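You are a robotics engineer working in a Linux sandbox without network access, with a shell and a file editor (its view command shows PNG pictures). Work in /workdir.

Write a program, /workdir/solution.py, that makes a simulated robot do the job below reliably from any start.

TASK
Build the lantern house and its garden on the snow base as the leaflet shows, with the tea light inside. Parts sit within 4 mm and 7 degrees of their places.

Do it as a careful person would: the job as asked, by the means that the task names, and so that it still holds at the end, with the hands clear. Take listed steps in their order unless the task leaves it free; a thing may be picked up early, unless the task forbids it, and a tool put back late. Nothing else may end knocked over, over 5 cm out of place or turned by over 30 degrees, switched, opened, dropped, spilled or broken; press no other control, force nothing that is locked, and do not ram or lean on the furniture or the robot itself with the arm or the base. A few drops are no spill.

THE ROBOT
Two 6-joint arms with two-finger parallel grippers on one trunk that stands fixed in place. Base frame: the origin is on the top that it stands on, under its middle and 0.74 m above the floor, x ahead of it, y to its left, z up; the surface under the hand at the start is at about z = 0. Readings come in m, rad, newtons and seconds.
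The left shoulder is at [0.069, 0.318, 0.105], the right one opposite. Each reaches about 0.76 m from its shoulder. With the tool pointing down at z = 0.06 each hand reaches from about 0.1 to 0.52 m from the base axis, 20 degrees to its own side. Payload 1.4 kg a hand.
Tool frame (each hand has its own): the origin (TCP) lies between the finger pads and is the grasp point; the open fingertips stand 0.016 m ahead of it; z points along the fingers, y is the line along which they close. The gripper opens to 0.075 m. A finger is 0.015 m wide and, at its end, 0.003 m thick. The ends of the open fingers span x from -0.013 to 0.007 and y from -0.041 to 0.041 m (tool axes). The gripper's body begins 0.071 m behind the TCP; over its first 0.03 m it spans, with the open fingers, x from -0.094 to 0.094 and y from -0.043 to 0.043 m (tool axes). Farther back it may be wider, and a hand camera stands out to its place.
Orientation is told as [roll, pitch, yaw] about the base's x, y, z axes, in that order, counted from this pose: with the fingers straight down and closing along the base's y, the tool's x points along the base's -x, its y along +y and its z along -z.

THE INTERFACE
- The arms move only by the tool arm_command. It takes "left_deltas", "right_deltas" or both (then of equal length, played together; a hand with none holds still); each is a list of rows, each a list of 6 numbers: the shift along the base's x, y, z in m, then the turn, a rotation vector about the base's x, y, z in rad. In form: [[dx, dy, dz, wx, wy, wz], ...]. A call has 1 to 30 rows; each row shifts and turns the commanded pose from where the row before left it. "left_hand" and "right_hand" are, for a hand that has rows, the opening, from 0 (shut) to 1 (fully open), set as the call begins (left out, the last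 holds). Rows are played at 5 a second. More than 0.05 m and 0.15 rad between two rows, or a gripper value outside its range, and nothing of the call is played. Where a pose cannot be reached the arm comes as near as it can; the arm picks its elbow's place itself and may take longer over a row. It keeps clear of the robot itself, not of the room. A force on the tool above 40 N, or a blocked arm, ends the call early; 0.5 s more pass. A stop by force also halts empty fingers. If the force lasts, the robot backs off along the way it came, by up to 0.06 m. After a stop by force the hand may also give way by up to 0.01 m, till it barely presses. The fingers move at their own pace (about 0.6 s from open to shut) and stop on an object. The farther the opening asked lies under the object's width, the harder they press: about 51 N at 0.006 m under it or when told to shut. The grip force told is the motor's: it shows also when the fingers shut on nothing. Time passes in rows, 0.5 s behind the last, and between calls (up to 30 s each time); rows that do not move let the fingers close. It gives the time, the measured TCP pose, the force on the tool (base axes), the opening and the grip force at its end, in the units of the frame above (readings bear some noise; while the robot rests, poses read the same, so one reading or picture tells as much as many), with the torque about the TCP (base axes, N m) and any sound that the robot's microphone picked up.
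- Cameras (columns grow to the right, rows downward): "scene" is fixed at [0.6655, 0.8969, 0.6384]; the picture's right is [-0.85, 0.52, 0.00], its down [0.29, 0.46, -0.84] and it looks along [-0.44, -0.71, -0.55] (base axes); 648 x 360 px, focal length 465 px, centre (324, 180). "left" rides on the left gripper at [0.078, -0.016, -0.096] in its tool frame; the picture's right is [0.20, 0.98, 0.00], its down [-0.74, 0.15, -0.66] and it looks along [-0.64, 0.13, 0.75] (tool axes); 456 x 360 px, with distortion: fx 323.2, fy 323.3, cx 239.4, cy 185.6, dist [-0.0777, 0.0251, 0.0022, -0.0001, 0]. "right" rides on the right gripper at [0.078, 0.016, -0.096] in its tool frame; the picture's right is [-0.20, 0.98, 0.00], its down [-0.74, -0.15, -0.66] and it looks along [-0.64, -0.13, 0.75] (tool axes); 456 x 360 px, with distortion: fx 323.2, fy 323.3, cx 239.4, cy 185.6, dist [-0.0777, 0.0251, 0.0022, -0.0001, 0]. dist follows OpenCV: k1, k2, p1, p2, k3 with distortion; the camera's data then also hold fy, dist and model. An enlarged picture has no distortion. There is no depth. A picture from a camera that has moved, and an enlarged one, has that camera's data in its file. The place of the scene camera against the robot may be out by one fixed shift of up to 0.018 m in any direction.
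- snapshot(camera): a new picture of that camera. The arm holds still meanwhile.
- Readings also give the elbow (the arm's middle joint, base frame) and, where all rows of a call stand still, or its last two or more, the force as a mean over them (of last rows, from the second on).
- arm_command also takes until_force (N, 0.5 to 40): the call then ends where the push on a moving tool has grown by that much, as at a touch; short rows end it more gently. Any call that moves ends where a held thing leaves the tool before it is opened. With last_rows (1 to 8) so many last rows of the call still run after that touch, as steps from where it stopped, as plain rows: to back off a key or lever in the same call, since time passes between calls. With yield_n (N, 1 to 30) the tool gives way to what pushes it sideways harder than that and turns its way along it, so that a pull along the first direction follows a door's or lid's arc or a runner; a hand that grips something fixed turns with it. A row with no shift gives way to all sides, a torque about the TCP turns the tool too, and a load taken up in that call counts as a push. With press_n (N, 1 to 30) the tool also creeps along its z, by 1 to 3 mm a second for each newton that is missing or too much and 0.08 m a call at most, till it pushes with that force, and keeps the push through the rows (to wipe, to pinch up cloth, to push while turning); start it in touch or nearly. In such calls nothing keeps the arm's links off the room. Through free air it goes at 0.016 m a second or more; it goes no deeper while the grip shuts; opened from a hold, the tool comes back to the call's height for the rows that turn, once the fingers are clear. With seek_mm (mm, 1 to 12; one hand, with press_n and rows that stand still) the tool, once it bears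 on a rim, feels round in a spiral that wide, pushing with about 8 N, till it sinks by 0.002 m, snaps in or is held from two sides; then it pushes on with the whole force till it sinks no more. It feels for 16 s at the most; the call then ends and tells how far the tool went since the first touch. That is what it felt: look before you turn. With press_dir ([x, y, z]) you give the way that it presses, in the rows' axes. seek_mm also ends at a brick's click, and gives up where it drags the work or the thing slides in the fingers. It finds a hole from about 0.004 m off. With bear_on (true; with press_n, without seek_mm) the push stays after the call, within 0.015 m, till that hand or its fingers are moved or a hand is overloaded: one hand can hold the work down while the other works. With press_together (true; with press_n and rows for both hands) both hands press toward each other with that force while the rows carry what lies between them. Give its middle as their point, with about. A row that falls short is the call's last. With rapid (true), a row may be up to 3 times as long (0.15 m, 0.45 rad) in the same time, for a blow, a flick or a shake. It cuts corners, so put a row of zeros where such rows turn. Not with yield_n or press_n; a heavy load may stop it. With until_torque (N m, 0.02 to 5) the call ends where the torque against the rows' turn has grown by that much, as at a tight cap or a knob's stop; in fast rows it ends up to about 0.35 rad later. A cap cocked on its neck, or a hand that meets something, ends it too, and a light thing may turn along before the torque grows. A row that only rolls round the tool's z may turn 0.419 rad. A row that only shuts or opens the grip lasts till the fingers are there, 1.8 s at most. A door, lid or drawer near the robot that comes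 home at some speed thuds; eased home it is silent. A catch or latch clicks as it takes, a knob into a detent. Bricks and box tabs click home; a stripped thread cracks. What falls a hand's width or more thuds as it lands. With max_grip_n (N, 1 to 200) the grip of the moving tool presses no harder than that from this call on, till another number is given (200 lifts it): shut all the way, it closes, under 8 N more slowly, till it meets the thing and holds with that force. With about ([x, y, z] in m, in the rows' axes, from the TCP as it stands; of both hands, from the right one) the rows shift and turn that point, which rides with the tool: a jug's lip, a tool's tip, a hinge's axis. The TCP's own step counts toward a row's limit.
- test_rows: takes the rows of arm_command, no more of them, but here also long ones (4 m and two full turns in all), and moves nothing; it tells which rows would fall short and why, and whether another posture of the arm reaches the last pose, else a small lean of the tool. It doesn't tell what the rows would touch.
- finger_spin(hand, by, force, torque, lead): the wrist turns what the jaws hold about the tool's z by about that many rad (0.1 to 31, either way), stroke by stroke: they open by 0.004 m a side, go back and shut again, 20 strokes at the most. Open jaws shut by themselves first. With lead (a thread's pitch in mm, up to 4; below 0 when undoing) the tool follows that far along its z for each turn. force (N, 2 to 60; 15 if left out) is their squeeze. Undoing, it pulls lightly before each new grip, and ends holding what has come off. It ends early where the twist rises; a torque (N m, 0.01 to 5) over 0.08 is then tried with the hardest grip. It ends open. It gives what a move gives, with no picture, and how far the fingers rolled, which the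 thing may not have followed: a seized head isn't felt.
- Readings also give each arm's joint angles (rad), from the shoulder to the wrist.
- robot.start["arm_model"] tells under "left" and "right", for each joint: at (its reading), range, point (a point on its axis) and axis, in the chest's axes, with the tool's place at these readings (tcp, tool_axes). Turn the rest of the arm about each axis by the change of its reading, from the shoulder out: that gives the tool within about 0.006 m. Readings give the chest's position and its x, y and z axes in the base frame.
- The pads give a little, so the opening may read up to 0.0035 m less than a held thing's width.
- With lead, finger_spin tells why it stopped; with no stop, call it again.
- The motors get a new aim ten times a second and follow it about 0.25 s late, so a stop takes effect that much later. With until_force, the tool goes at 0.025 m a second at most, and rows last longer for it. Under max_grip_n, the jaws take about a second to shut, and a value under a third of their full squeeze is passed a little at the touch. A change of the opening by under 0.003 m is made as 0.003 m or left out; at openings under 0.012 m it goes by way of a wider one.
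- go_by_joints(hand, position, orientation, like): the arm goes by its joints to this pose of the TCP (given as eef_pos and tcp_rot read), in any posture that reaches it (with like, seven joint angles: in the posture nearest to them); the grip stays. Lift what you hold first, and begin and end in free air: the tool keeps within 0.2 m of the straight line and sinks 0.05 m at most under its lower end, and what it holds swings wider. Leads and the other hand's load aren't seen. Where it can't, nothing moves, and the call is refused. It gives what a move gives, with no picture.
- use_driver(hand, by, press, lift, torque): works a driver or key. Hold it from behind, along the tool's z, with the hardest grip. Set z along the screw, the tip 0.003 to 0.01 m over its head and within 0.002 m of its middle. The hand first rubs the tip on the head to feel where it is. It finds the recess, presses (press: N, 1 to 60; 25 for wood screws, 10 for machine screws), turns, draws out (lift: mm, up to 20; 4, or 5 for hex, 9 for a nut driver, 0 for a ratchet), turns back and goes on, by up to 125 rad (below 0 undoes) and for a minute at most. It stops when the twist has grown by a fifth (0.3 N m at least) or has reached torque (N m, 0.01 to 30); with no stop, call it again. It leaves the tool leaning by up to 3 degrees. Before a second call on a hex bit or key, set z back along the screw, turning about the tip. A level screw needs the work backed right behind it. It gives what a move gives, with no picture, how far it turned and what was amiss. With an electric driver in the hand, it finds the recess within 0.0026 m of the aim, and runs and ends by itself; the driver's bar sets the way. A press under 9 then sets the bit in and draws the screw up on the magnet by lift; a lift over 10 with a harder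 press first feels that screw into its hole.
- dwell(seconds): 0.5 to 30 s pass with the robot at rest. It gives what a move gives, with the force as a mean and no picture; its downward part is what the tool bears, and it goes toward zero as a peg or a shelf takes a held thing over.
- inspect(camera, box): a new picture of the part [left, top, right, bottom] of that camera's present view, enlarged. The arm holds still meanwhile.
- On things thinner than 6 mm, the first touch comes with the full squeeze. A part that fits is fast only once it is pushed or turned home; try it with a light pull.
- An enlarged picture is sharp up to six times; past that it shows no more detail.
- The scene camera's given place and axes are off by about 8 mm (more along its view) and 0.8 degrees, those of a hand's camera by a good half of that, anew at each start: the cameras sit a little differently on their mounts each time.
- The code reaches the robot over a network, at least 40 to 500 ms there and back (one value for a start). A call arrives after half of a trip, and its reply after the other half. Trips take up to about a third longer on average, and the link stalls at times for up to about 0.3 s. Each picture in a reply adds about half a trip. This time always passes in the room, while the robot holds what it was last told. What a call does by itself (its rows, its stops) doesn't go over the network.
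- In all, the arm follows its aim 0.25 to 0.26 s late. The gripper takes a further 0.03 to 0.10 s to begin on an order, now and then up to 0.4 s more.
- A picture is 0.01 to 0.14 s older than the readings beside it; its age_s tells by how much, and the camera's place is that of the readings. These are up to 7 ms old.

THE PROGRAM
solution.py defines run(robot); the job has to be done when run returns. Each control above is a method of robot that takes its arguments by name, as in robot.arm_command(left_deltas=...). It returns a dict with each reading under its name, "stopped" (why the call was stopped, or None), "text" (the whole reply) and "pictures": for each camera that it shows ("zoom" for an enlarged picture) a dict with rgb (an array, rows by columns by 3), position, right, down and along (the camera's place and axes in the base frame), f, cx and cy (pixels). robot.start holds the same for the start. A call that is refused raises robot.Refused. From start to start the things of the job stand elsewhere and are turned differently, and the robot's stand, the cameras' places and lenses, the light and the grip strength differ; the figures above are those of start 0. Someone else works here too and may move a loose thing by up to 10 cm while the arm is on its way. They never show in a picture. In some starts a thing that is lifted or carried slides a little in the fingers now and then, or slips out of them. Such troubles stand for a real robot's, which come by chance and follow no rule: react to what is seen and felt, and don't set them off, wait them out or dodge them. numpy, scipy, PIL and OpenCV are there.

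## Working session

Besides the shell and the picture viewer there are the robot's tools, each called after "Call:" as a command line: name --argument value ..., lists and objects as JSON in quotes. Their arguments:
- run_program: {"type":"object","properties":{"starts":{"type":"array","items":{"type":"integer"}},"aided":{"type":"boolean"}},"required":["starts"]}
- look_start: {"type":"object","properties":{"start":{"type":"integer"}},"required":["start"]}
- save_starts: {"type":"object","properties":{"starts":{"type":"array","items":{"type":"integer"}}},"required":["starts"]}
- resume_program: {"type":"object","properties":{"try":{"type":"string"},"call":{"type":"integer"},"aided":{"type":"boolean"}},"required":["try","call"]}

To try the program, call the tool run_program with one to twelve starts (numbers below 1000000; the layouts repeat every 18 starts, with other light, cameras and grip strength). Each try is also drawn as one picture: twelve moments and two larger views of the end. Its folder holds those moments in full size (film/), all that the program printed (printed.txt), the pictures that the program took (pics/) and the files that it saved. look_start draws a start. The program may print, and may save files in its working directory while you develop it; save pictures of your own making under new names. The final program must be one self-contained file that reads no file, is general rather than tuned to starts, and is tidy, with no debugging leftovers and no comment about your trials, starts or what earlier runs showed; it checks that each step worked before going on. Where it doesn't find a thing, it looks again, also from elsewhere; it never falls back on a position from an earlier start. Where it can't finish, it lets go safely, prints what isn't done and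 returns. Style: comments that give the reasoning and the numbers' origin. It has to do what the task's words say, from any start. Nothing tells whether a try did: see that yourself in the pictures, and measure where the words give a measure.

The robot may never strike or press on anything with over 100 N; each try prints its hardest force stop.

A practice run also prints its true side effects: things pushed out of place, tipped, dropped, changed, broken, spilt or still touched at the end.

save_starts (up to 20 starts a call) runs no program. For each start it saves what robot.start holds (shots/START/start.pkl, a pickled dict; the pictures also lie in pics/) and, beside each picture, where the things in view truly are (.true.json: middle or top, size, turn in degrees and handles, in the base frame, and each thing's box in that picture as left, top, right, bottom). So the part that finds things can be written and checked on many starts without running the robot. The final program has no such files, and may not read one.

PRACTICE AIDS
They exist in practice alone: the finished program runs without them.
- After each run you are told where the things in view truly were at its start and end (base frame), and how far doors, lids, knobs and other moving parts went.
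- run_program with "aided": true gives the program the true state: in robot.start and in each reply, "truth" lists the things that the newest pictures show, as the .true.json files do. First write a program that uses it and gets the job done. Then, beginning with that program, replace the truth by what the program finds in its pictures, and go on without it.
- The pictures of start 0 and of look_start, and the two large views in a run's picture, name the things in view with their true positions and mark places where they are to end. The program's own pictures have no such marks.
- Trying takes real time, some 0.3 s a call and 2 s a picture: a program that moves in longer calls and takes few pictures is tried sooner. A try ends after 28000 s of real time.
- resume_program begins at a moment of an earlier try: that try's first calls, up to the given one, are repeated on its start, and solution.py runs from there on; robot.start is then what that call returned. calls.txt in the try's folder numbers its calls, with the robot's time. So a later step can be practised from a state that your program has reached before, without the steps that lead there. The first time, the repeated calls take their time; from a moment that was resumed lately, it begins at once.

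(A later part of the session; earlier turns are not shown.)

```bash
cd /workdir; cat src/a_geom.py src/b_kin.py src/c_solid.py
```

```text
import copy

import cv2
import numpy as np
from scipy.optimize import least_squares
from scipy.sparse.csgraph import dijkstra
from scipy.spatial.distance import cdist
from scipy.spatial.transform import Rotation

MM = 0.001
DEG = np.pi / 180
EX, EY, EZ = np.eye(3)
RANDOM = np.random.default_rng(0)


# ---------------------------------------------------------------- geometry

def rot(vector):
    return Rotation.from_rotvec(np.reshape(vector, (-1, 3))).as_matrix().reshape(np.shape(vector) + (3,))


def rotvec(matrix):
    return Rotation.from_matrix(matrix.reshape(-1, 3, 3)).as_rotvec().reshape(matrix.shape[:-1])


def pose(R=None, p=None):
    """4 x 4 pose(s) from rotation(s) and place(s)."""
    R = np.eye(3) if R is None else np.asarray(R, float)
    p = np.zeros(3) if p is None else np.asarray(p, float)
    T = np.zeros(np.broadcast_shapes(R.shape[:-2], p.shape[:-1]) + (4, 4))
    T[..., :3, :3], T[..., :3, 3], T[..., 3, 3] = R, p, 1
    return T


def turn(axis, angle):
    """Pose(s) turned about coordinate axis 0, 1 or 2."""
    c, s = np.cos(angle), np.sin(angle)
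    T = np.zeros(np.shape(angle) + (4, 4))
    i, j = (axis + 1) % 3, (axis + 2) % 3
    T[..., axis, axis] = T[..., 3, 3] = 1
    T[..., i, i], T[..., i, j], T[..., j, i], T[..., j, j] = c, -s, s, c
    return T


def shift(x=0.0, y=0.0, z=0.0):
    return pose(p=np.stack(np.broadcast_arrays(x, y, z), -1))


def standing(x, y, z=0.0, yaw=0.0):
    return shift(x, y, z) @ turn(2, yaw)


def inv(T):
    Rt = np.swapaxes(T[..., :3, :3], -1, -2)
    return pose(Rt, -(Rt @ T[..., :3, 3:])[..., 0])


def apply(T, points):
    """Points (n x 3) carried by one pose, or by each of a stack of poses."""
    return points @ np.swapaxes(T[..., :3, :3], -1, -2) + T[..., None, :3, 3]


def place_of(T):
    return T[..., :3, 3]


def yaw_of(T):
    return np.arctan2(T[..., 1, 0], T[..., 0, 0])


def tilt_of(T):
    return np.arccos(np.clip(T[..., 2, 2], -1, 1))


def dot(a, b):
    return np.einsum("...i,...i", a, b)


def norm(v):
    return np.sqrt(dot(v, v))


def unit(v):
    return v / np.maximum(norm(v), 1e-12)[..., None]


def wrap(angle):
    return (angle + np.pi) % (2 * np.pi) - np.pi


def step_between(A, B):
    """Shift and turn (base axes) that lead from pose A to pose B: a row of arm_command."""
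    return np.concatenate([place_of(B) - place_of(A), rotvec(B[..., :3, :3] @ np.swapaxes(A[..., :3, :3], -1, -2))], -1)


def stepped(T, step):
    step = np.asarray(step, float)
    return pose(rot(step[..., 3:]) @ T[..., :3, :3], place_of(T) + step[..., :3])


def line(A, B, length, angle):
    """Poses from just after A up to B, at most `length` and `angle` apart."""
    step = step_between(A, B)
    n = int(max(1, np.ceil(max(norm(step[:3]) / length, norm(step[3:]) / angle) - 1e-6)))
    return stepped(A, np.arange(1, n + 1)[:, None] / n * step)


def combinations(*axes):
    """Every combination of the given values, one flat array for each axis."""
    return [a.ravel() for a in np.meshgrid(*axes, indexing="ij")]


# ---------------------------------------------------------------- the arms
# Link lengths and joint ranges are those of robot.start["arm_model"], brought to the upright posture.

HANDS = ("left", "right")
SIDE = {"left": 1, "right": -1}
UPPER_ARM, FOREARM, WRIST_DROP = 0.264, (0.245, 0.06), 0.074
SHOULDER_OFFSET = 0.02
WRIST_TO_TCP = np.array([-0.044, 0.0, -0.1663])
JOINT_LOW = np.array([-2.583, -1.536, 0.035, -1.536, 0.035, -2.059])
JOINT_HIGH = np.array([3.019, 2.059, 3.054, 1.536, 3.107, 2.059])
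FINGERS_DOWN = pose(np.diag([-1.0, 1.0, -1.0]))
FULL_GAP = 0.075


def arm_foot(hand):
    return np.array([0.06, 0.3 * SIDE[hand], 0.105])


def link_frames(hand, q):
    """Frames of upper arm, forearm, wrist link and tool for joint angles q (... x 6)."""
    s = -SIDE[hand]                                      # the left arm counts three joints the other way
    upper = pose(p=arm_foot(hand)) @ turn(2, s * q[..., 0]) @ shift(x=SHOULDER_OFFSET) @ turn(1, q[..., 1])
    fore = upper @ shift(z=UPPER_ARM) @ turn(1, q[..., 2] - np.pi / 2)
    wrist = fore @ shift(FOREARM[0], 0, FOREARM[1]) @ turn(1, q[..., 3] - np.pi / 2) @ shift(z=-WRIST_DROP)
    tool = (wrist @ turn(0, -s * (q[..., 4] - np.pi / 2)) @ turn(2, -s * q[..., 5])
            @ pose(p=WRIST_TO_TCP) @ FINGERS_DOWN)
    return upper, fore, wrist, tool


def forward(hand, q):
    return link_frames(hand, q)[-1]


def inverse(hand, T):
    """Joint angles for tool pose(s) T, and how far (rad) they stay from the ends of their ranges."""
    s = -SIDE[hand]
    R = (T @ FINGERS_DOWN)[..., :3, :3]
    w = place_of(T) - R @ WRIST_TO_TCP - arm_foot(hand)
    swing = np.arctan2(w[..., 1], w[..., 0])
    M = turn(2, -swing)[..., :3, :3] @ R
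    pitch = np.arctan2(M[..., 0, 2], M[..., 2, 2])
    side = -np.arcsin(np.clip(M[..., 1, 2], -1, 1))
    roll = np.arctan2(M[..., 1, 0], M[..., 1, 1])
    x = np.hypot(w[..., 0], w[..., 1]) - SHOULDER_OFFSET + WRIST_DROP * np.sin(pitch)
    z = w[..., 2] + WRIST_DROP * np.cos(pitch)
    fore = np.hypot(*FOREARM)
    cos_bend = (x * x + z * z - UPPER_ARM ** 2 - fore ** 2) / (2 * UPPER_ARM * fore)
    bend = np.arccos(np.clip(cos_bend, -1, 1))
    q2 = np.arctan2(x, z) - np.arctan2(fore * np.sin(bend), UPPER_ARM + fore * np.cos(bend))
    q3 = bend + np.arctan2(FOREARM[1], FOREARM[0])
    q = np.stack([s * swing, q2, q3, wrap(pitch - q2 - q3 + np.pi), np.pi / 2 - s * side, -s * roll], -1)
    return q, np.where(np.abs(cos_bend) < 1, joint_room(q), -1.0)


def hand_reach(q):
    """How far out from the shoulder the elbow lies, and from the elbow the wrist's last joint."""
    pitch = q[..., 1] + q[..., 2]
    fore = FOREARM[0] * np.sin(pitch) - FOREARM[1] * np.cos(pitch) + WRIST_DROP * np.sin(pitch + q[..., 3])
    return UPPER_ARM * np.sin(q[..., 1]), fore


def joint_room(q):
    """Distance (rad) from the joints' ends. Singular postures count as ends: a nearly straight elbow, a wrist bent
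    far aside and a wrist over the foot."""
    room = np.minimum(q - JOINT_LOW, JOINT_HIGH - q).min(-1)
    return np.min([room, q[..., 2] - 0.5, 1.1 - np.abs(q[..., 4] - np.pi / 2), 10 * (sum(hand_reach(q)) - 0.02)], 0)


# ---------------------------------------------------------------- paints
# Brightness when lit, red against green and blue against green (logarithms, for a picture scaled to white), then how
# far brightness and colour stray. Measured on the things in pictures from both hands, under different lights.

WHITE = (0.05, -0.01, 0.01, 0.2, 0.05)
RED = (-0.9, 0.87, 0.05, 0.3, 0.14)
DARK_GREEN = (-1.0, -0.45, -0.23, 0.3, 0.1)
LIGHT_GREEN = (-0.75, -0.34, -0.48, 0.3, 0.09)
ORANGE = (-0.7, 0.52, -0.42, 0.35, 0.11)
GOLD = (-0.5, 0.27, -0.9, 0.35, 0.2)
AMBER = (-0.45, 0.24, -0.55, 0.3, 0.12)
BLUE = (-0.75, -0.42, 0.52, 0.35, 0.2)
SLATE = (-1.05, -0.07, 0.09, 0.3, 0.05)
BLACK = (-1.25, -0.01, 0.02, 0.3, 0.07)
WOOD = (-0.7, 0.28, -0.31, 0.3, 0.07)
BEECH = (-0.55, 0.25, -0.28, 0.3, 0.05)
BIRCH = (-0.25, 0.13, -0.23, 0.25, 0.06)
OAK = (-0.5, 0.16, -0.22, 0.25, 0.05)


# ---------------------------------------------------------------- solids
# A solid gives distances (for clearance and for what hides what), points on its skin (for colours and for carried
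# things) and edges (for fitting it into a picture). An edge is a row of five vectors and a colour: its place, its
# direction, the normals of its two faces, and the way out of the solid.

def along(corners, spacing, closed=True):
    """Points spread along a polygon, and the direction of its side at each."""
    points, directions = [], []
    for a, b in zip(corners, np.roll(corners, -1, 0) if closed else corners[1:]):
        n = max(1, int(round(norm(b - a) / spacing)))
        points.append(a + ((np.arange(n) + 0.5) / n)[:, None] * (b - a))
        directions.append(np.tile(unit(b - a), (n, 1)))
    return np.vstack(points), np.vstack(directions)


def edge_rows(point, direction, face_a, face_b, out=None):
    out = face_a + face_b if out is None else out
    return np.stack(np.broadcast_arrays(point, direction, face_a, face_b, out), -2).reshape(-1, 5, 3)


def carried(T, rows):
    """Rows of one place and some directions, seen from the frame that T leads to."""
    rows = rows @ T[:3, :3].T
    rows[:, 0] += place_of(T)
    return rows


def swept(vectors, angles):
    """Vectors turned about z by each of the angles."""
    return apply(turn(2, angles), vectors)


class Solid:
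    """An outline (mm, in x and z, anticlockwise) extruded along y or, with no thickness, turned about z."""
    CELL, BORDER = 0.4 * MM, 0.02

    def __init__(self, outline, thickness=None, paint=WHITE, at=None):
        flat = np.array(outline, float) * MM
        self.corners = np.insert(flat, 1, 0, 1)
        self.half = None if thickness is None else thickness * MM / 2
        self.paint, self.at = paint, np.eye(4) if at is None else at
        self.size = np.ptp(flat, axis=0).max()
        if not self.half:
            flat = np.vstack([flat, flat[::-1] * [-1, 1]])
        self.low, self.high = flat.min(0) - self.BORDER, flat.max(0) + self.BORDER
        self.cell = max(self.CELL, self.size / 400)
        mask = np.zeros(np.ceil((self.high - self.low) / self.cell).astype(int)[::-1] + 1, np.uint8)
        cv2.fillPoly(mask, [np.round((flat - self.low) / self.cell * 16).astype(np.int32)], 1, shift=4)
        outside, inside = (cv2.distanceTransform(m, cv2.DIST_L2, cv2.DIST_MASK_PRECISE) for m in (1 - mask, mask))
        self.table = np.where(mask, 1 - inside, outside) * self.cell

    def distance(self, points):
        """Signed distance from the solid."""
        points = (points - place_of(self.at)) @ self.at[:3, :3]
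        u = points[..., 0] if self.half else np.hypot(points[..., 0], points[..., 1])
        v = points[..., 2]
        uc, vc = np.clip(u, self.low[0], self.high[0]), np.clip(v, self.low[1], self.high[1])
        d = self.table[((vc - self.low[1]) / self.cell + 0.5).astype(int), ((uc - self.low[0]) / self.cell + 0.5).astype(int)]
        d = d + 0.85 * np.hypot(u - uc, v - vc)
        if not self.half:
            return d
        e = np.abs(points[..., 1]) - self.half
        return np.minimum(np.maximum(d, e), 0) + np.hypot(np.maximum(d, 0), np.maximum(e, 0))

    def skin(self, spacing):
        """Rows of a point on the surface and the normal there, about evenly spread."""
        rim, direction = along(self.corners, spacing, closed=bool(self.half))
        rows = np.stack([rim, np.cross(EY, direction)], 1)
        if self.half:
            x, z = combinations(*(np.arange(a + spacing / 2, b, spacing) for a, b in zip(rim.min(0)[::2], rim.max(0)[::2])))
            grid = np.stack([x, 0 * x, z], -1)
            grid = grid[self.distance(apply(self.at, grid)) < 0]
            layers = along(np.outer([-1, 1], self.half * EY), spacing, closed=False)[0]
            rows = [rows + [y, 0 * y] for y in layers]
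            rows += [np.stack([grid + s * self.half * EY, 0 * grid + s * EY], 1) for s in (-1, 1)]
        else:
            rows = [swept(row, np.linspace(0, 2 * np.pi, int(2 * np.pi * row[0, 0] / spacing) + 1, endpoint=False) + k)
                    for k, row in enumerate(rows)]
        return carried(self.at, np.vstack(rows))

    def edges(self, coarseness=1):
        spacing = max(2 * MM, self.size / 45) * coarseness
        point, direction = along(self.corners, spacing, closed=bool(self.half))
        normal = np.cross(EY, direction)
        ahead = unit(np.roll(self.corners, -1, 0) - self.corners)
        behind = np.roll(ahead, 1, 0)
        convex = np.cross(ahead, behind)[:, 1] > 1e-6
        if not self.half:
            convex &= self.corners[:, 0] > 0
        corner, before, after = self.corners[convex], np.cross(EY, behind[convex]), np.cross(EY, ahead[convex])
        if self.half:
            rows = [edge_rows(point + s * self.half * EY, direction, s * EY, normal) for s in (-1, 1)]
            rows += [edge_rows(corner + y, EY, before, after)
                     for y in along(np.outer([-1, 1], self.half * EY), spacing, closed=False)[0]]
        else:
            half_facet = np.pi / max(12, int(min(48, 2 * np.pi * self.corners[:, 0].max() / (1.5 * MM)) / coarseness))
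            a = np.arange(half_facet, 2 * np.pi, 2 * half_facet)
            rows = [edge_rows(swept(point, a), swept(direction, a), swept(normal, a - half_facet), swept(normal, a + half_facet)),
                    edge_rows(swept(corner, a), swept(EY[None], a), swept(before, a), swept(after, a))]
        return carried(self.at, np.vstack(rows))


class Mark:
    """A line (mm) drawn on a flat face; seen from the side of `facing`, the paint lies to its left."""

    def __init__(self, corners, facing, paint, closed=True):
        self.corners, self.facing, self.paint, self.closed = np.array(corners, float) * MM, facing, paint, closed
        self.at = np.eye(4)

    def edges(self):
        point, direction = along(self.corners, 2.5 * MM, self.closed)
        return carried(self.at, edge_rows(point, direction, self.facing, np.zeros(3), np.cross(direction, self.facing)))


class Body:
    """The shape of a thing: solids, and marks on them, in one frame. Its sketch is a coarse set of its main edges."""

    def __init__(self, *pieces):
        self.pieces = pieces
        self.solids = [p for p in pieces if isinstance(p, Solid)]
        self.skin, self.skin_paint = painted(self.solids, [s.skin(max(4 * MM, s.size / 18)) for s in self.solids])
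        self.edges, self.edge_paint = painted(pieces, [p.edges() for p in pieces])
        plain = [s for s in self.solids if s.size > 5 * MM]
        self.sketch, self.sketch_paint = painted(plain, [s.edges(coarseness=4) for s in plain])
        self.lumps, self.paints = [s.edges(coarseness=4)[:, 0] for s in plain], {s.paint for s in plain}
        self.middle = (self.edges[:, 0].min(0) + self.edges[:, 0].max(0)) / 2
        self.radius = norm(self.edges[:, 0] - self.middle).max()

    def distance(self, points):
        return np.min([np.ones(points.shape[:-1])] + [s.distance(points) for s in self.solids], 0)

    def pieces_at(self, T):
        pieces = [copy.copy(p) for p in self.pieces]
        for piece in pieces:
            piece.at = T @ piece.at
        return pieces


def painted(pieces, rows):
    """The rows of all the pieces in one array, and the paint of each row."""
    paints = np.repeat([p.paint for p in pieces], [len(r) for r in rows], 0)
    return np.vstack(rows or [np.zeros((0, 2, 3))]), paints.astype(np.float32)


class Balls:
    """A cluster of balls that can stand in for a body as an obstacle."""

    def __init__(self, centres, radii):
        self.centres, self.radii, self.middle = centres, radii, centres.mean(0)
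        self.radius = (norm(centres - self.middle) + radii).max()

    def distance(self, points):
        return (cdist(points.reshape(-1, 3), self.centres) - self.radii).min(1).reshape(points.shape[:-1])


def rectangle(x0, x1, z0, z1):
    return [(x0, z0), (x1, z0), (x1, z1), (x0, z1)]


def arc(radius, x, z, first, last, count):
    return [(x + radius * np.cos(a), z + radius * np.sin(a)) for a in np.linspace(first, last, count) * DEG]


def mirrored(right_half):
    return right_half + [(-x, z) for x, z in right_half[::-1] if x > 0]


def block(length, width, height, paint=WHITE):
    return Solid(rectangle(-length / 2, length / 2, 0, height), width, paint)


def turned(profile, paint=WHITE, at=None):
    return Solid([(0, profile[0][1])] + profile + [(0, profile[-1][1])], None, paint, at)


def rod(radius, z0, z1, paint=WHITE, at=None):
    return turned([(radius, z0), (radius, z1)], paint, at)


def clearance(centres, radii, obstacles, enough=0.04):
    """Least gap between each set of balls (k x n x 3) and the obstacles (body, pose, extra margin), up to `enough`."""
    gaps = np.full(centres.shape[:2], float(enough))
    flat = centres.reshape(-1, 3)
    all_radii = np.tile(radii, len(centres))
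    squares = (flat ** 2).sum(-1)
    for body, T, margin in obstacles:
        middle = apply(T, body.middle[None])[0]
        near = np.nonzero(squares - 2 * flat @ middle + middle @ middle < (body.radius + margin + enough + all_radii) ** 2)[0]
        if len(near):
            d = body.distance(apply(inv(T), flat[near])) - all_radii[near] - margin
            gaps.flat[near] = np.minimum(gaps.flat[near], d)
    return gaps.min(1)


def hidden(eye, points, obstacles):
    """Which of the points one of the obstacles hides from the eye."""
    length = norm(eye - points)
    ray = (eye - points) / length[:, None]
    result = np.zeros(len(points), bool)
    for body, T, _ in obstacles:
        to_middle = apply(T, body.middle[None])[0] - points
        nearest = (to_middle * ray).sum(1)
        half_chord = np.sqrt(np.maximum(body.radius ** 2 - (to_middle ** 2).sum(1) + nearest ** 2, 0))
        first, last = np.maximum(nearest - half_chord, 0), np.minimum(nearest + half_chord, length)
        k = np.nonzero((last > first) & ~result)[0]
        steps = first[k, None] + (last - first)[k, None] * np.linspace(0, 1, 40) ** 1.4
        samples = points[k, None] + steps[..., None] * ray[k, None]
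        result[k] = (body.distance(apply(inv(T), samples)) <= 0).any(1)
    return result
```

```bash
cd /workdir; cat src/d_kit.py src/d_tool.py
```

```text
# ---------------------------------------------------------------- the kit
# Sizes are in mm, measured by fitting each shape to close pictures of the part; the places are the leaflet's.
# A part's origin is the middle of its foot. The base's x runs to the right and its y away from the garden path.

BASE_TOP, TAB, PEG_DEPTH = 20, 9.5, 10
WELL, WELL_RADIUS, WELL_DEPTH = (-5, 15), 19.7, 7
SLOTS = {"left wall": (-47.5, 15, 90), "right wall": (37.5, 15, 90), "red gable": (-5, -27, 0),
         "white gable": (-5, 57, 0), "fence": (-78, -66, 0)}
HOLES = {"star": (-98, -18), "small tree": (95, 50), "tall tree": (-98, 45), "snowman": (92, -40)}
RACK_SLOTS = {"white gable": 105, "red gable": 50, "right wall": -5, "left wall": -60, "fence": -115}
BLOCK_TOP = 16
STAR_HOLE = (35, 0)


def spot(x, y, z, yaw=0):
    return standing(x * MM, y * MM, z * MM, yaw * DEG)


def cut(x, y, length, width, top, paint):
    """The rim of a rectangular opening in a top face."""
    return Mark([(u, v, top) for u, v in rectangle(x - length / 2, x + length / 2, y - width / 2, y + width / 2)[::-1]], EZ, paint)


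def bore(x, y, radius, top, paint):
    return Mark([(u, v, top) for u, v in arc(radius, x, y, 360, 20, 18)], EZ, paint)


def ball(radius, z):
    return turned(arc(radius, 0, z, -80, 80, 17))


def peg(top):
    return turned([(3, 0), (4, 1), (4, top)], WOOD)


def plate(right_half, paint, *windows):
    """A plate on its tab. Heights count from the shoulder; the windows are printed on both faces."""
    pieces = [Solid(mirrored([(x, z + TAB) for x, z in right_half]), 5, paint),
              Solid(mirrored([(23.7, 0), (24.9, 1.2), (24.9, TAB + 1)]), 4.6, BIRCH)]
    for x0, x1, z0, z1 in windows:
        for s in (1, -1):
            pieces.append(Mark([(s * x, -s * 2.5, z + TAB) for x, z in rectangle(x0, x1, z0, z1)[::-1]], -s * EY, paint))
    return pieces


def base_body():
    slots = [cut(x, y, *((5.4, 50.4) if yaw else (50.4, 5.4)), BASE_TOP, WHITE) for x, y, yaw in SLOTS.values()]
    holes = [bore(x, y, 4.25, BASE_TOP, WHITE) for x, y in HOLES.values()]
    path = cut(-5, -57.5, 28, 51, BASE_TOP, WHITE)
    return Body(block(260, 170, BASE_TOP), bore(*WELL, WELL_RADIUS, BASE_TOP, WHITE), path, *slots, *holes)


def fence_body():
    pickets = [p for x in (30, 15, 0) for p in ((x + 4, 8), (x + 4, 30.5), (x, 35), (x - 4, 30.5), (x - 4, 8))]
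    return Body(*plate([(36, 0), (36, 8)] + pickets[:-2], WOOD), Solid(rectangle(-36, 36, 18.5 + TAB, 24.3 + TAB), 4, WOOD))


def roof_body():
    """The ridge runs along x."""
    slopes = Solid([(0, 57.6), (57.5, 0), (60, 2.6), (0, 62.6), (-60, 2.6), (-57.5, 0)], 110, SLATE, spot(0, 0, 0, 90))
    return Body(slopes, Solid(rectangle(-55, 55, 59, 79), 18), bore(0, 0, 4.3, 79, WHITE))


def star_body():
    points = [arc((18, 7.9)[k % 2], 0, 95, 90 + 36 * k, 0, 1)[0] for k in range(10)]
    return Body(peg(89), Solid(points, 9, GOLD))


def snowman_body():
    """He looks along -y."""
    nose = turned([(2.2, 12), (0.3, 22)], ORANGE, spot(0, 0, 54.1) @ turn(0, np.pi / 2))
    return Body(peg(11), ball(18, 27.8), ball(13, 54.1), rod(11.4, 42.6, 45.7, BLUE),
                turned([(3, 66), (3, 74.5), (1.5, 76)], WOOD), nose)


# Points of the snowman's nose, eyes and buttons, and their paints.
FACE = np.array([(0, -y, 54.1) for y in range(14, 20)]
                + [(4.7, -12, 58.5), (-4.7, -12, 58.5), (0, -16.7, 20), (0, -18.6, 27), (0, -17.6, 33.8)]) * MM
FACE_PAINTS = np.array([ORANGE] * 6 + [BLACK] * 5)


def leaflet_body():
    """The board leans back from y = -96 at its foot to y = 96 at its top."""
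    return Body(Solid([(-96.5, 2), (-93, 0), (96.5, 263), (93, 265)], 420, WHITE, turn(2, np.pi / 2)))


class Seat:
    """A place for a part on a host (None for the table). A tab or peg sinks into it by `depth`; with none, the part is
    only laid there. It comes down off the place by `aside` (the host's axes), clear of its neighbours."""

    def __init__(self, host, on_host, depth=0, aside=(0, 0, 0)):
        self.host, self.on_host, self.depth, self.own_aside = host, on_host, depth * MM, np.array(aside) * MM

    @property
    def pose(self):
        return self.on_host if self.host is None else self.host.pose @ self.on_host

    @property
    def aside(self):
        return self.pose[:3, :3] @ self.own_aside


class Thing:
    """Something on the table. Its pose is kept against its `host`: the thing or the arm that bears it, if any."""

    def __init__(self, name, body, turns=1, rests=(0,), grips=(), guises=None):
        self.name, self.body, self.grips = name, body, grips
        self.printed = name == "leaflet" or name in SLOTS
        self.turns, self.guises = (turn(2, np.arange(n) * 2 * np.pi / n) for n in (turns, guises or turns))
        self.has_face = len(self.turns) < len(self.guises)
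        self.rests = np.array([shift(z=-apply(T, body.edges[:, 0])[:, 2].min()) @ T for T in turn(0, np.array(rests) * DEG)])
        self.host, self.on_host, self.lost = None, None, False
        self.rest = self.rests[0]                        # how it lay on the table when it was last taken from there
        self.home, self.spares, self.target = None, [], None   # its seat in the leaflet, others that fit it, the next one

    @property
    def pose(self):
        return self.on_host if self.host is None else self.host.pose @ self.on_host

    @pose.setter
    def pose(self, T):
        self.on_host = T if self.host is None else inv(self.host.pose) @ T

    @property
    def root(self):
        return self.host.root if isinstance(self.host, Thing) else self

    @property
    def placed(self):
        """Whether it has a pose at all, be it only the one where it was last seen."""
        return self.root.on_host is not None

    @property
    def found(self):
        return self.placed and not self.root.lost

    @property
    def at_home(self):
        return self.host is self.home.host and norm(self.miss(self.home)[:3]) < 0.01

    def put(self, host, T):
        self.host, self.lost = host, False
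        self.pose = T

    def lose(self):
        self.put(None, self.pose)
        self.lost = True

    def miss(self, seat):
        """The step from the thing's place on the seat to where its middle is, for the best of its like turns."""
        middle = shift(z=self.body.middle[2])
        steps = step_between(np.eye(4), inv(seat.pose @ self.turns @ middle) @ self.pose @ middle)
        return steps[norm(steps[:, 3:]).argmin()] * [1, 1, 1, 1, 1, len(self.turns) < ROUND]


ROUND = 24                                               # a round part is tried at so many turns about its axis


def grip(z, width, price=0.0, x=0, tips=8, turn_by=0):
    """The fingers close on a point (x, z) of the part, along its y unless turned, and reach `tips` beyond it."""
    return spot(x, 0, z, turn_by), width * MM, tips * MM, price


def kit():
    """The things by name, the parts in the leaflet's order.

    turns: in how many turns about its axis a part is the same. guises: in how many its outline alone is.
    rests: the tilts (degrees) at which it can rest.
    """
    gable = [(45, 0), (45, 65), (0, 110)]
    wall = Body(*plate([(39, 0), (39, 62.5)], RED, (4.9, 31.4, 20.5, 48.8), (-31.4, -4.9, 20.5, 48.8)))
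    tea_light = Body(turned([(18, 0), (19, 1), (19, 18.3), (18, 20)]), turned([(2.8, 20), (4.5, 26), (3.2, 32), (0.5, 38)], AMBER))
    small_tree = [(16.5, 20), (16.5, 23), (9.9, 38.3), (13.1, 38.3), (5.9, 55.4), (8.5, 55.4), (1.1, 75)]
    tall_tree = [(22, 20), (22, 25), (13.3, 50), (17.5, 50), (7.85, 78), (11.3, 78), (1, 110)]
    wall_grips = [grip(52, 5)]
    gable_grips = [grip(95, 5), grip(78, 5, 0.2), grip(62, 5, 0.5, 25)]
    things = [
        Thing("base", base_body(), guises=2),
        Thing("leaflet", leaflet_body()),
        Thing("rack", Body(block(110, 270, BLOCK_TOP, BEECH))),
        Thing("garden block", Body(block(115, 210, BLOCK_TOP, BEECH))),
        Thing("tea light", tea_light, ROUND, (0, 90), [grip(16, 38, tips=5)]),
        Thing("left wall", wall, 2, (0, 90), wall_grips),
        Thing("right wall", wall, 2, (0, 90), wall_grips),
        Thing("red gable", Body(*plate(gable, RED, (-15.2, 15.2, 0.5, 47.5), (-13.2, 13.2, 55.7, 84))), 2, (0, 90), gable_grips),
        Thing("white gable", Body(*plate(gable, WHITE, (-15.2, 15.2, 33.7, 66))), 2, (0, 90), gable_grips),
        Thing("roof", roof_body(), 2, (0, 135), [grip(72, 18)]),
        Thing("chimney", Body(peg(11.5), rod(8.5, 11.5, 39, ORANGE), rod(10.4, 39, 42.5)), ROUND, (0, 86, 180), [grip(40.5, 20.8)]),
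        # A tree is held by its widest rim. Higher up, the fingertips may wedge on the cone below and press it down.
        Thing("tall tree", Body(peg(20), turned(tall_tree, DARK_GREEN)), ROUND, (0, 100),
              [grip(23, 44, tips=5), grip(50, 35, 5, tips=4)]),
        Thing("small tree", Body(peg(20), turned(small_tree, LIGHT_GREEN)), ROUND, (0, 102),
              [grip(22, 33, tips=5), grip(38.5, 26.2, 6, tips=3)]),
        Thing("star", star_body(), 2, (0, 90), [grip(95, 9), grip(60, 8, 1), grip(60, 8, 1.5, turn_by=90)]),
        Thing("snowman", snowman_body(), 1, (0, 102), [grip(27.8, 36, tips=7), grip(54.1, 26, 1.5, tips=5)], guises=ROUND),
        Thing("fence", fence_body(), 2, (0, 90), [grip(32, 5), grip(32, 5, 0.5, 15), grip(32, 5, 1, 28)]),
        Thing("hat", Body(turned([(13.5, 0), (13.5, 3), (9.5, 3), (9.5, 18)], BLACK)), ROUND, (0, 105, 180), [grip(14, 19, tips=7)]),
    ]
    things = {thing.name: thing for thing in things}
    base, holes = things["base"], []
    for name, (x, y, yaw) in SLOTS.items():
        thing, outward = things[name], {"red gable": -8, "white gable": 8}.get(name, 0)
        thing.home = Seat(base, spot(x, y, BASE_TOP - TAB, yaw), TAB, (0, outward, 0))
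        thing.host, thing.on_host = things["rack"], spot(0, RACK_SLOTS[name], BLOCK_TOP - TAB)
        thing.spares = [Seat(thing.host, spot(0, y, BLOCK_TOP - TAB), TAB) for y in RACK_SLOTS.values()]
    for name, (x, y) in HOLES.items():
        things[name].home = Seat(base, spot(x, y, BASE_TOP - PEG_DEPTH), PEG_DEPTH)
        holes.append(things[name].home)
    for name in (*HOLES, "chimney"):
        things[name].spares = [Seat(base, hole.on_host, PEG_DEPTH) for hole in holes]
    # The gripper is just as wide as the way past the star, so the fence goes in leaning away by half its slot's play.
    things["fence"].home.on_host = things["fence"].home.on_host @ turn(0, 2.5 * DEG)
    things["tea light"].home = Seat(base, spot(*WELL, BASE_TOP - WELL_DEPTH), WELL_DEPTH)
    things["roof"].home = Seat(base, spot(*WELL, 72.4, 90))
    things["chimney"].home = Seat(things["roof"], spot(0, 0, 67.5), 11.5)
    things["hat"].home = Seat(things["snowman"], spot(0, 0, 67), 9)
    things["star"].host, things["star"].on_host = things["garden block"], spot(*STAR_HOLE, BLOCK_TOP - PEG_DEPTH)
    return things


# ---------------------------------------------------------------- the gripper and the links
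# A finger (mm, tool frame), measured in side views of the gripper. One edge runs straight along x = 6; the columns
# give z, the x of the slanted edge and the thickness.

FINGER = np.array([(16, -5.3, 2.6), (0, -19.5, 5.4), (-9.6, -29, 7.2), (-30, -49, 14.8), (-40, -60, 20),
                   (-58, -93, 28), (-70, -93, 30)]) * MM
FINGER_EDGE = 6 * MM
FINGERTIP = np.array([-1.5, 0, 16]) * MM                 # the middle of the pads, drawn out to the tips' level


def finger_balls():
    """Balls (x, y, z, radius) that fill the finger at +y when it is shut."""
    balls = []
    for z in np.array([14.5, 9, 2, -6, -15, -25, -36, -48, -60]) * MM:
        radius = np.interp(-z, -FINGER[:, 0], FINGER[:, 2]) / 2
        far = np.interp(radius / 2 - z, -FINGER[:, 0], FINGER[:, 1])
        count = int(np.ceil((FINGER_EDGE - far - 2 * radius) / max(0.006, 1.3 * radius))) + 1
        balls += [(x, radius, z, radius) for x in np.linspace(far + radius, FINGER_EDGE - radius, count)]
    return np.array(balls)


FINGER_BALLS = finger_balls()
# The fingers' carriages reach across the gap between them, from 62 mm behind the TCP on.
PALM_BALLS = np.array([(x, y, -0.074, 0.012) for x in np.linspace(-0.083, -0.007, 6) for y in np.linspace(-0.033, 0.033, 5)]
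                      + [(0.004, y, -0.067, 0.007) for y in np.linspace(-0.024, 0.024, 9)]
                      + [(-0.044, 0, z, 0.032) for z in (-0.112, -0.14, -0.17)] + [(-0.083, 0, -0.1, 0.018)])
LINK_BALLS = (np.array([(0, 0, z, 0.045) for z in np.linspace(0.05, UPPER_ARM, 5)]),
              np.array([(x, 0, 0.06, 0.045) for x in np.linspace(0.03, FOREARM[0], 6)]),
              np.array([(0, 0, 0.035, 0.04), (0.045, 0, 0, 0.04), (0.045, 0, 0.035, 0.035)]))
LINK_COUNT = sum(map(len, LINK_BALLS))


def tool_balls(hand, gap):
    """Balls that fill the gripper with its fingers `gap` apart, and the camera on its stalk."""
    finger = FINGER_BALLS + [0, gap / 2, 0, 0]
    stalk = np.linspace([-0.01, 0, -0.12, 0.008], [0.065, -0.014 * SIDE[hand], -0.11, 0.008], 7)
    camera = [(0.083, -0.017 * SIDE[hand], -0.105, 0.018)]
    return np.vstack([finger, finger * [1, -1, 1, 1], PALM_BALLS, stalk, camera])


def finger_lines(gap):
    """The edges of both fingers that the hand's own camera sees against the table."""
    z, far, thickness = FINGER[:4].T
    outer = np.stack([0 * z + FINGER_EDGE, gap / 2 + thickness, z], 1)[::-1]
    inner = np.stack([far, 0 * z + gap / 2, z], 1)
    tip = [(FINGER_EDGE, gap / 2, z[0])]
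    marks = []
    for s in (1, -1):
        marks.append(Mark((np.vstack([outer, tip]) * [1, s, 1] / MM)[::s], EX, BLACK, closed=False))
        marks.append(Mark((np.vstack([tip, inner]) * [1, s, 1] / MM)[::s], -s * EY, BLACK, closed=False))
    return Body(*marks)


def gripper_lumps(gap):
    """Corners of convex lumps that together cover what the camera sees of its own gripper."""
    rings = [[(x, gap / 2 + y, z) for x in (FINGER_EDGE, far) for y in (0, thickness)] for z, far, thickness in FINGER]
    lumps = [np.array(a + b) * [1, s, 1] for a, b in zip(rings, rings[1:]) for s in (1, -1)]
    return lumps + [np.stack(combinations([-0.094, 0.006], [-0.046, 0.046], [-0.062, -0.08]), 1)]
```

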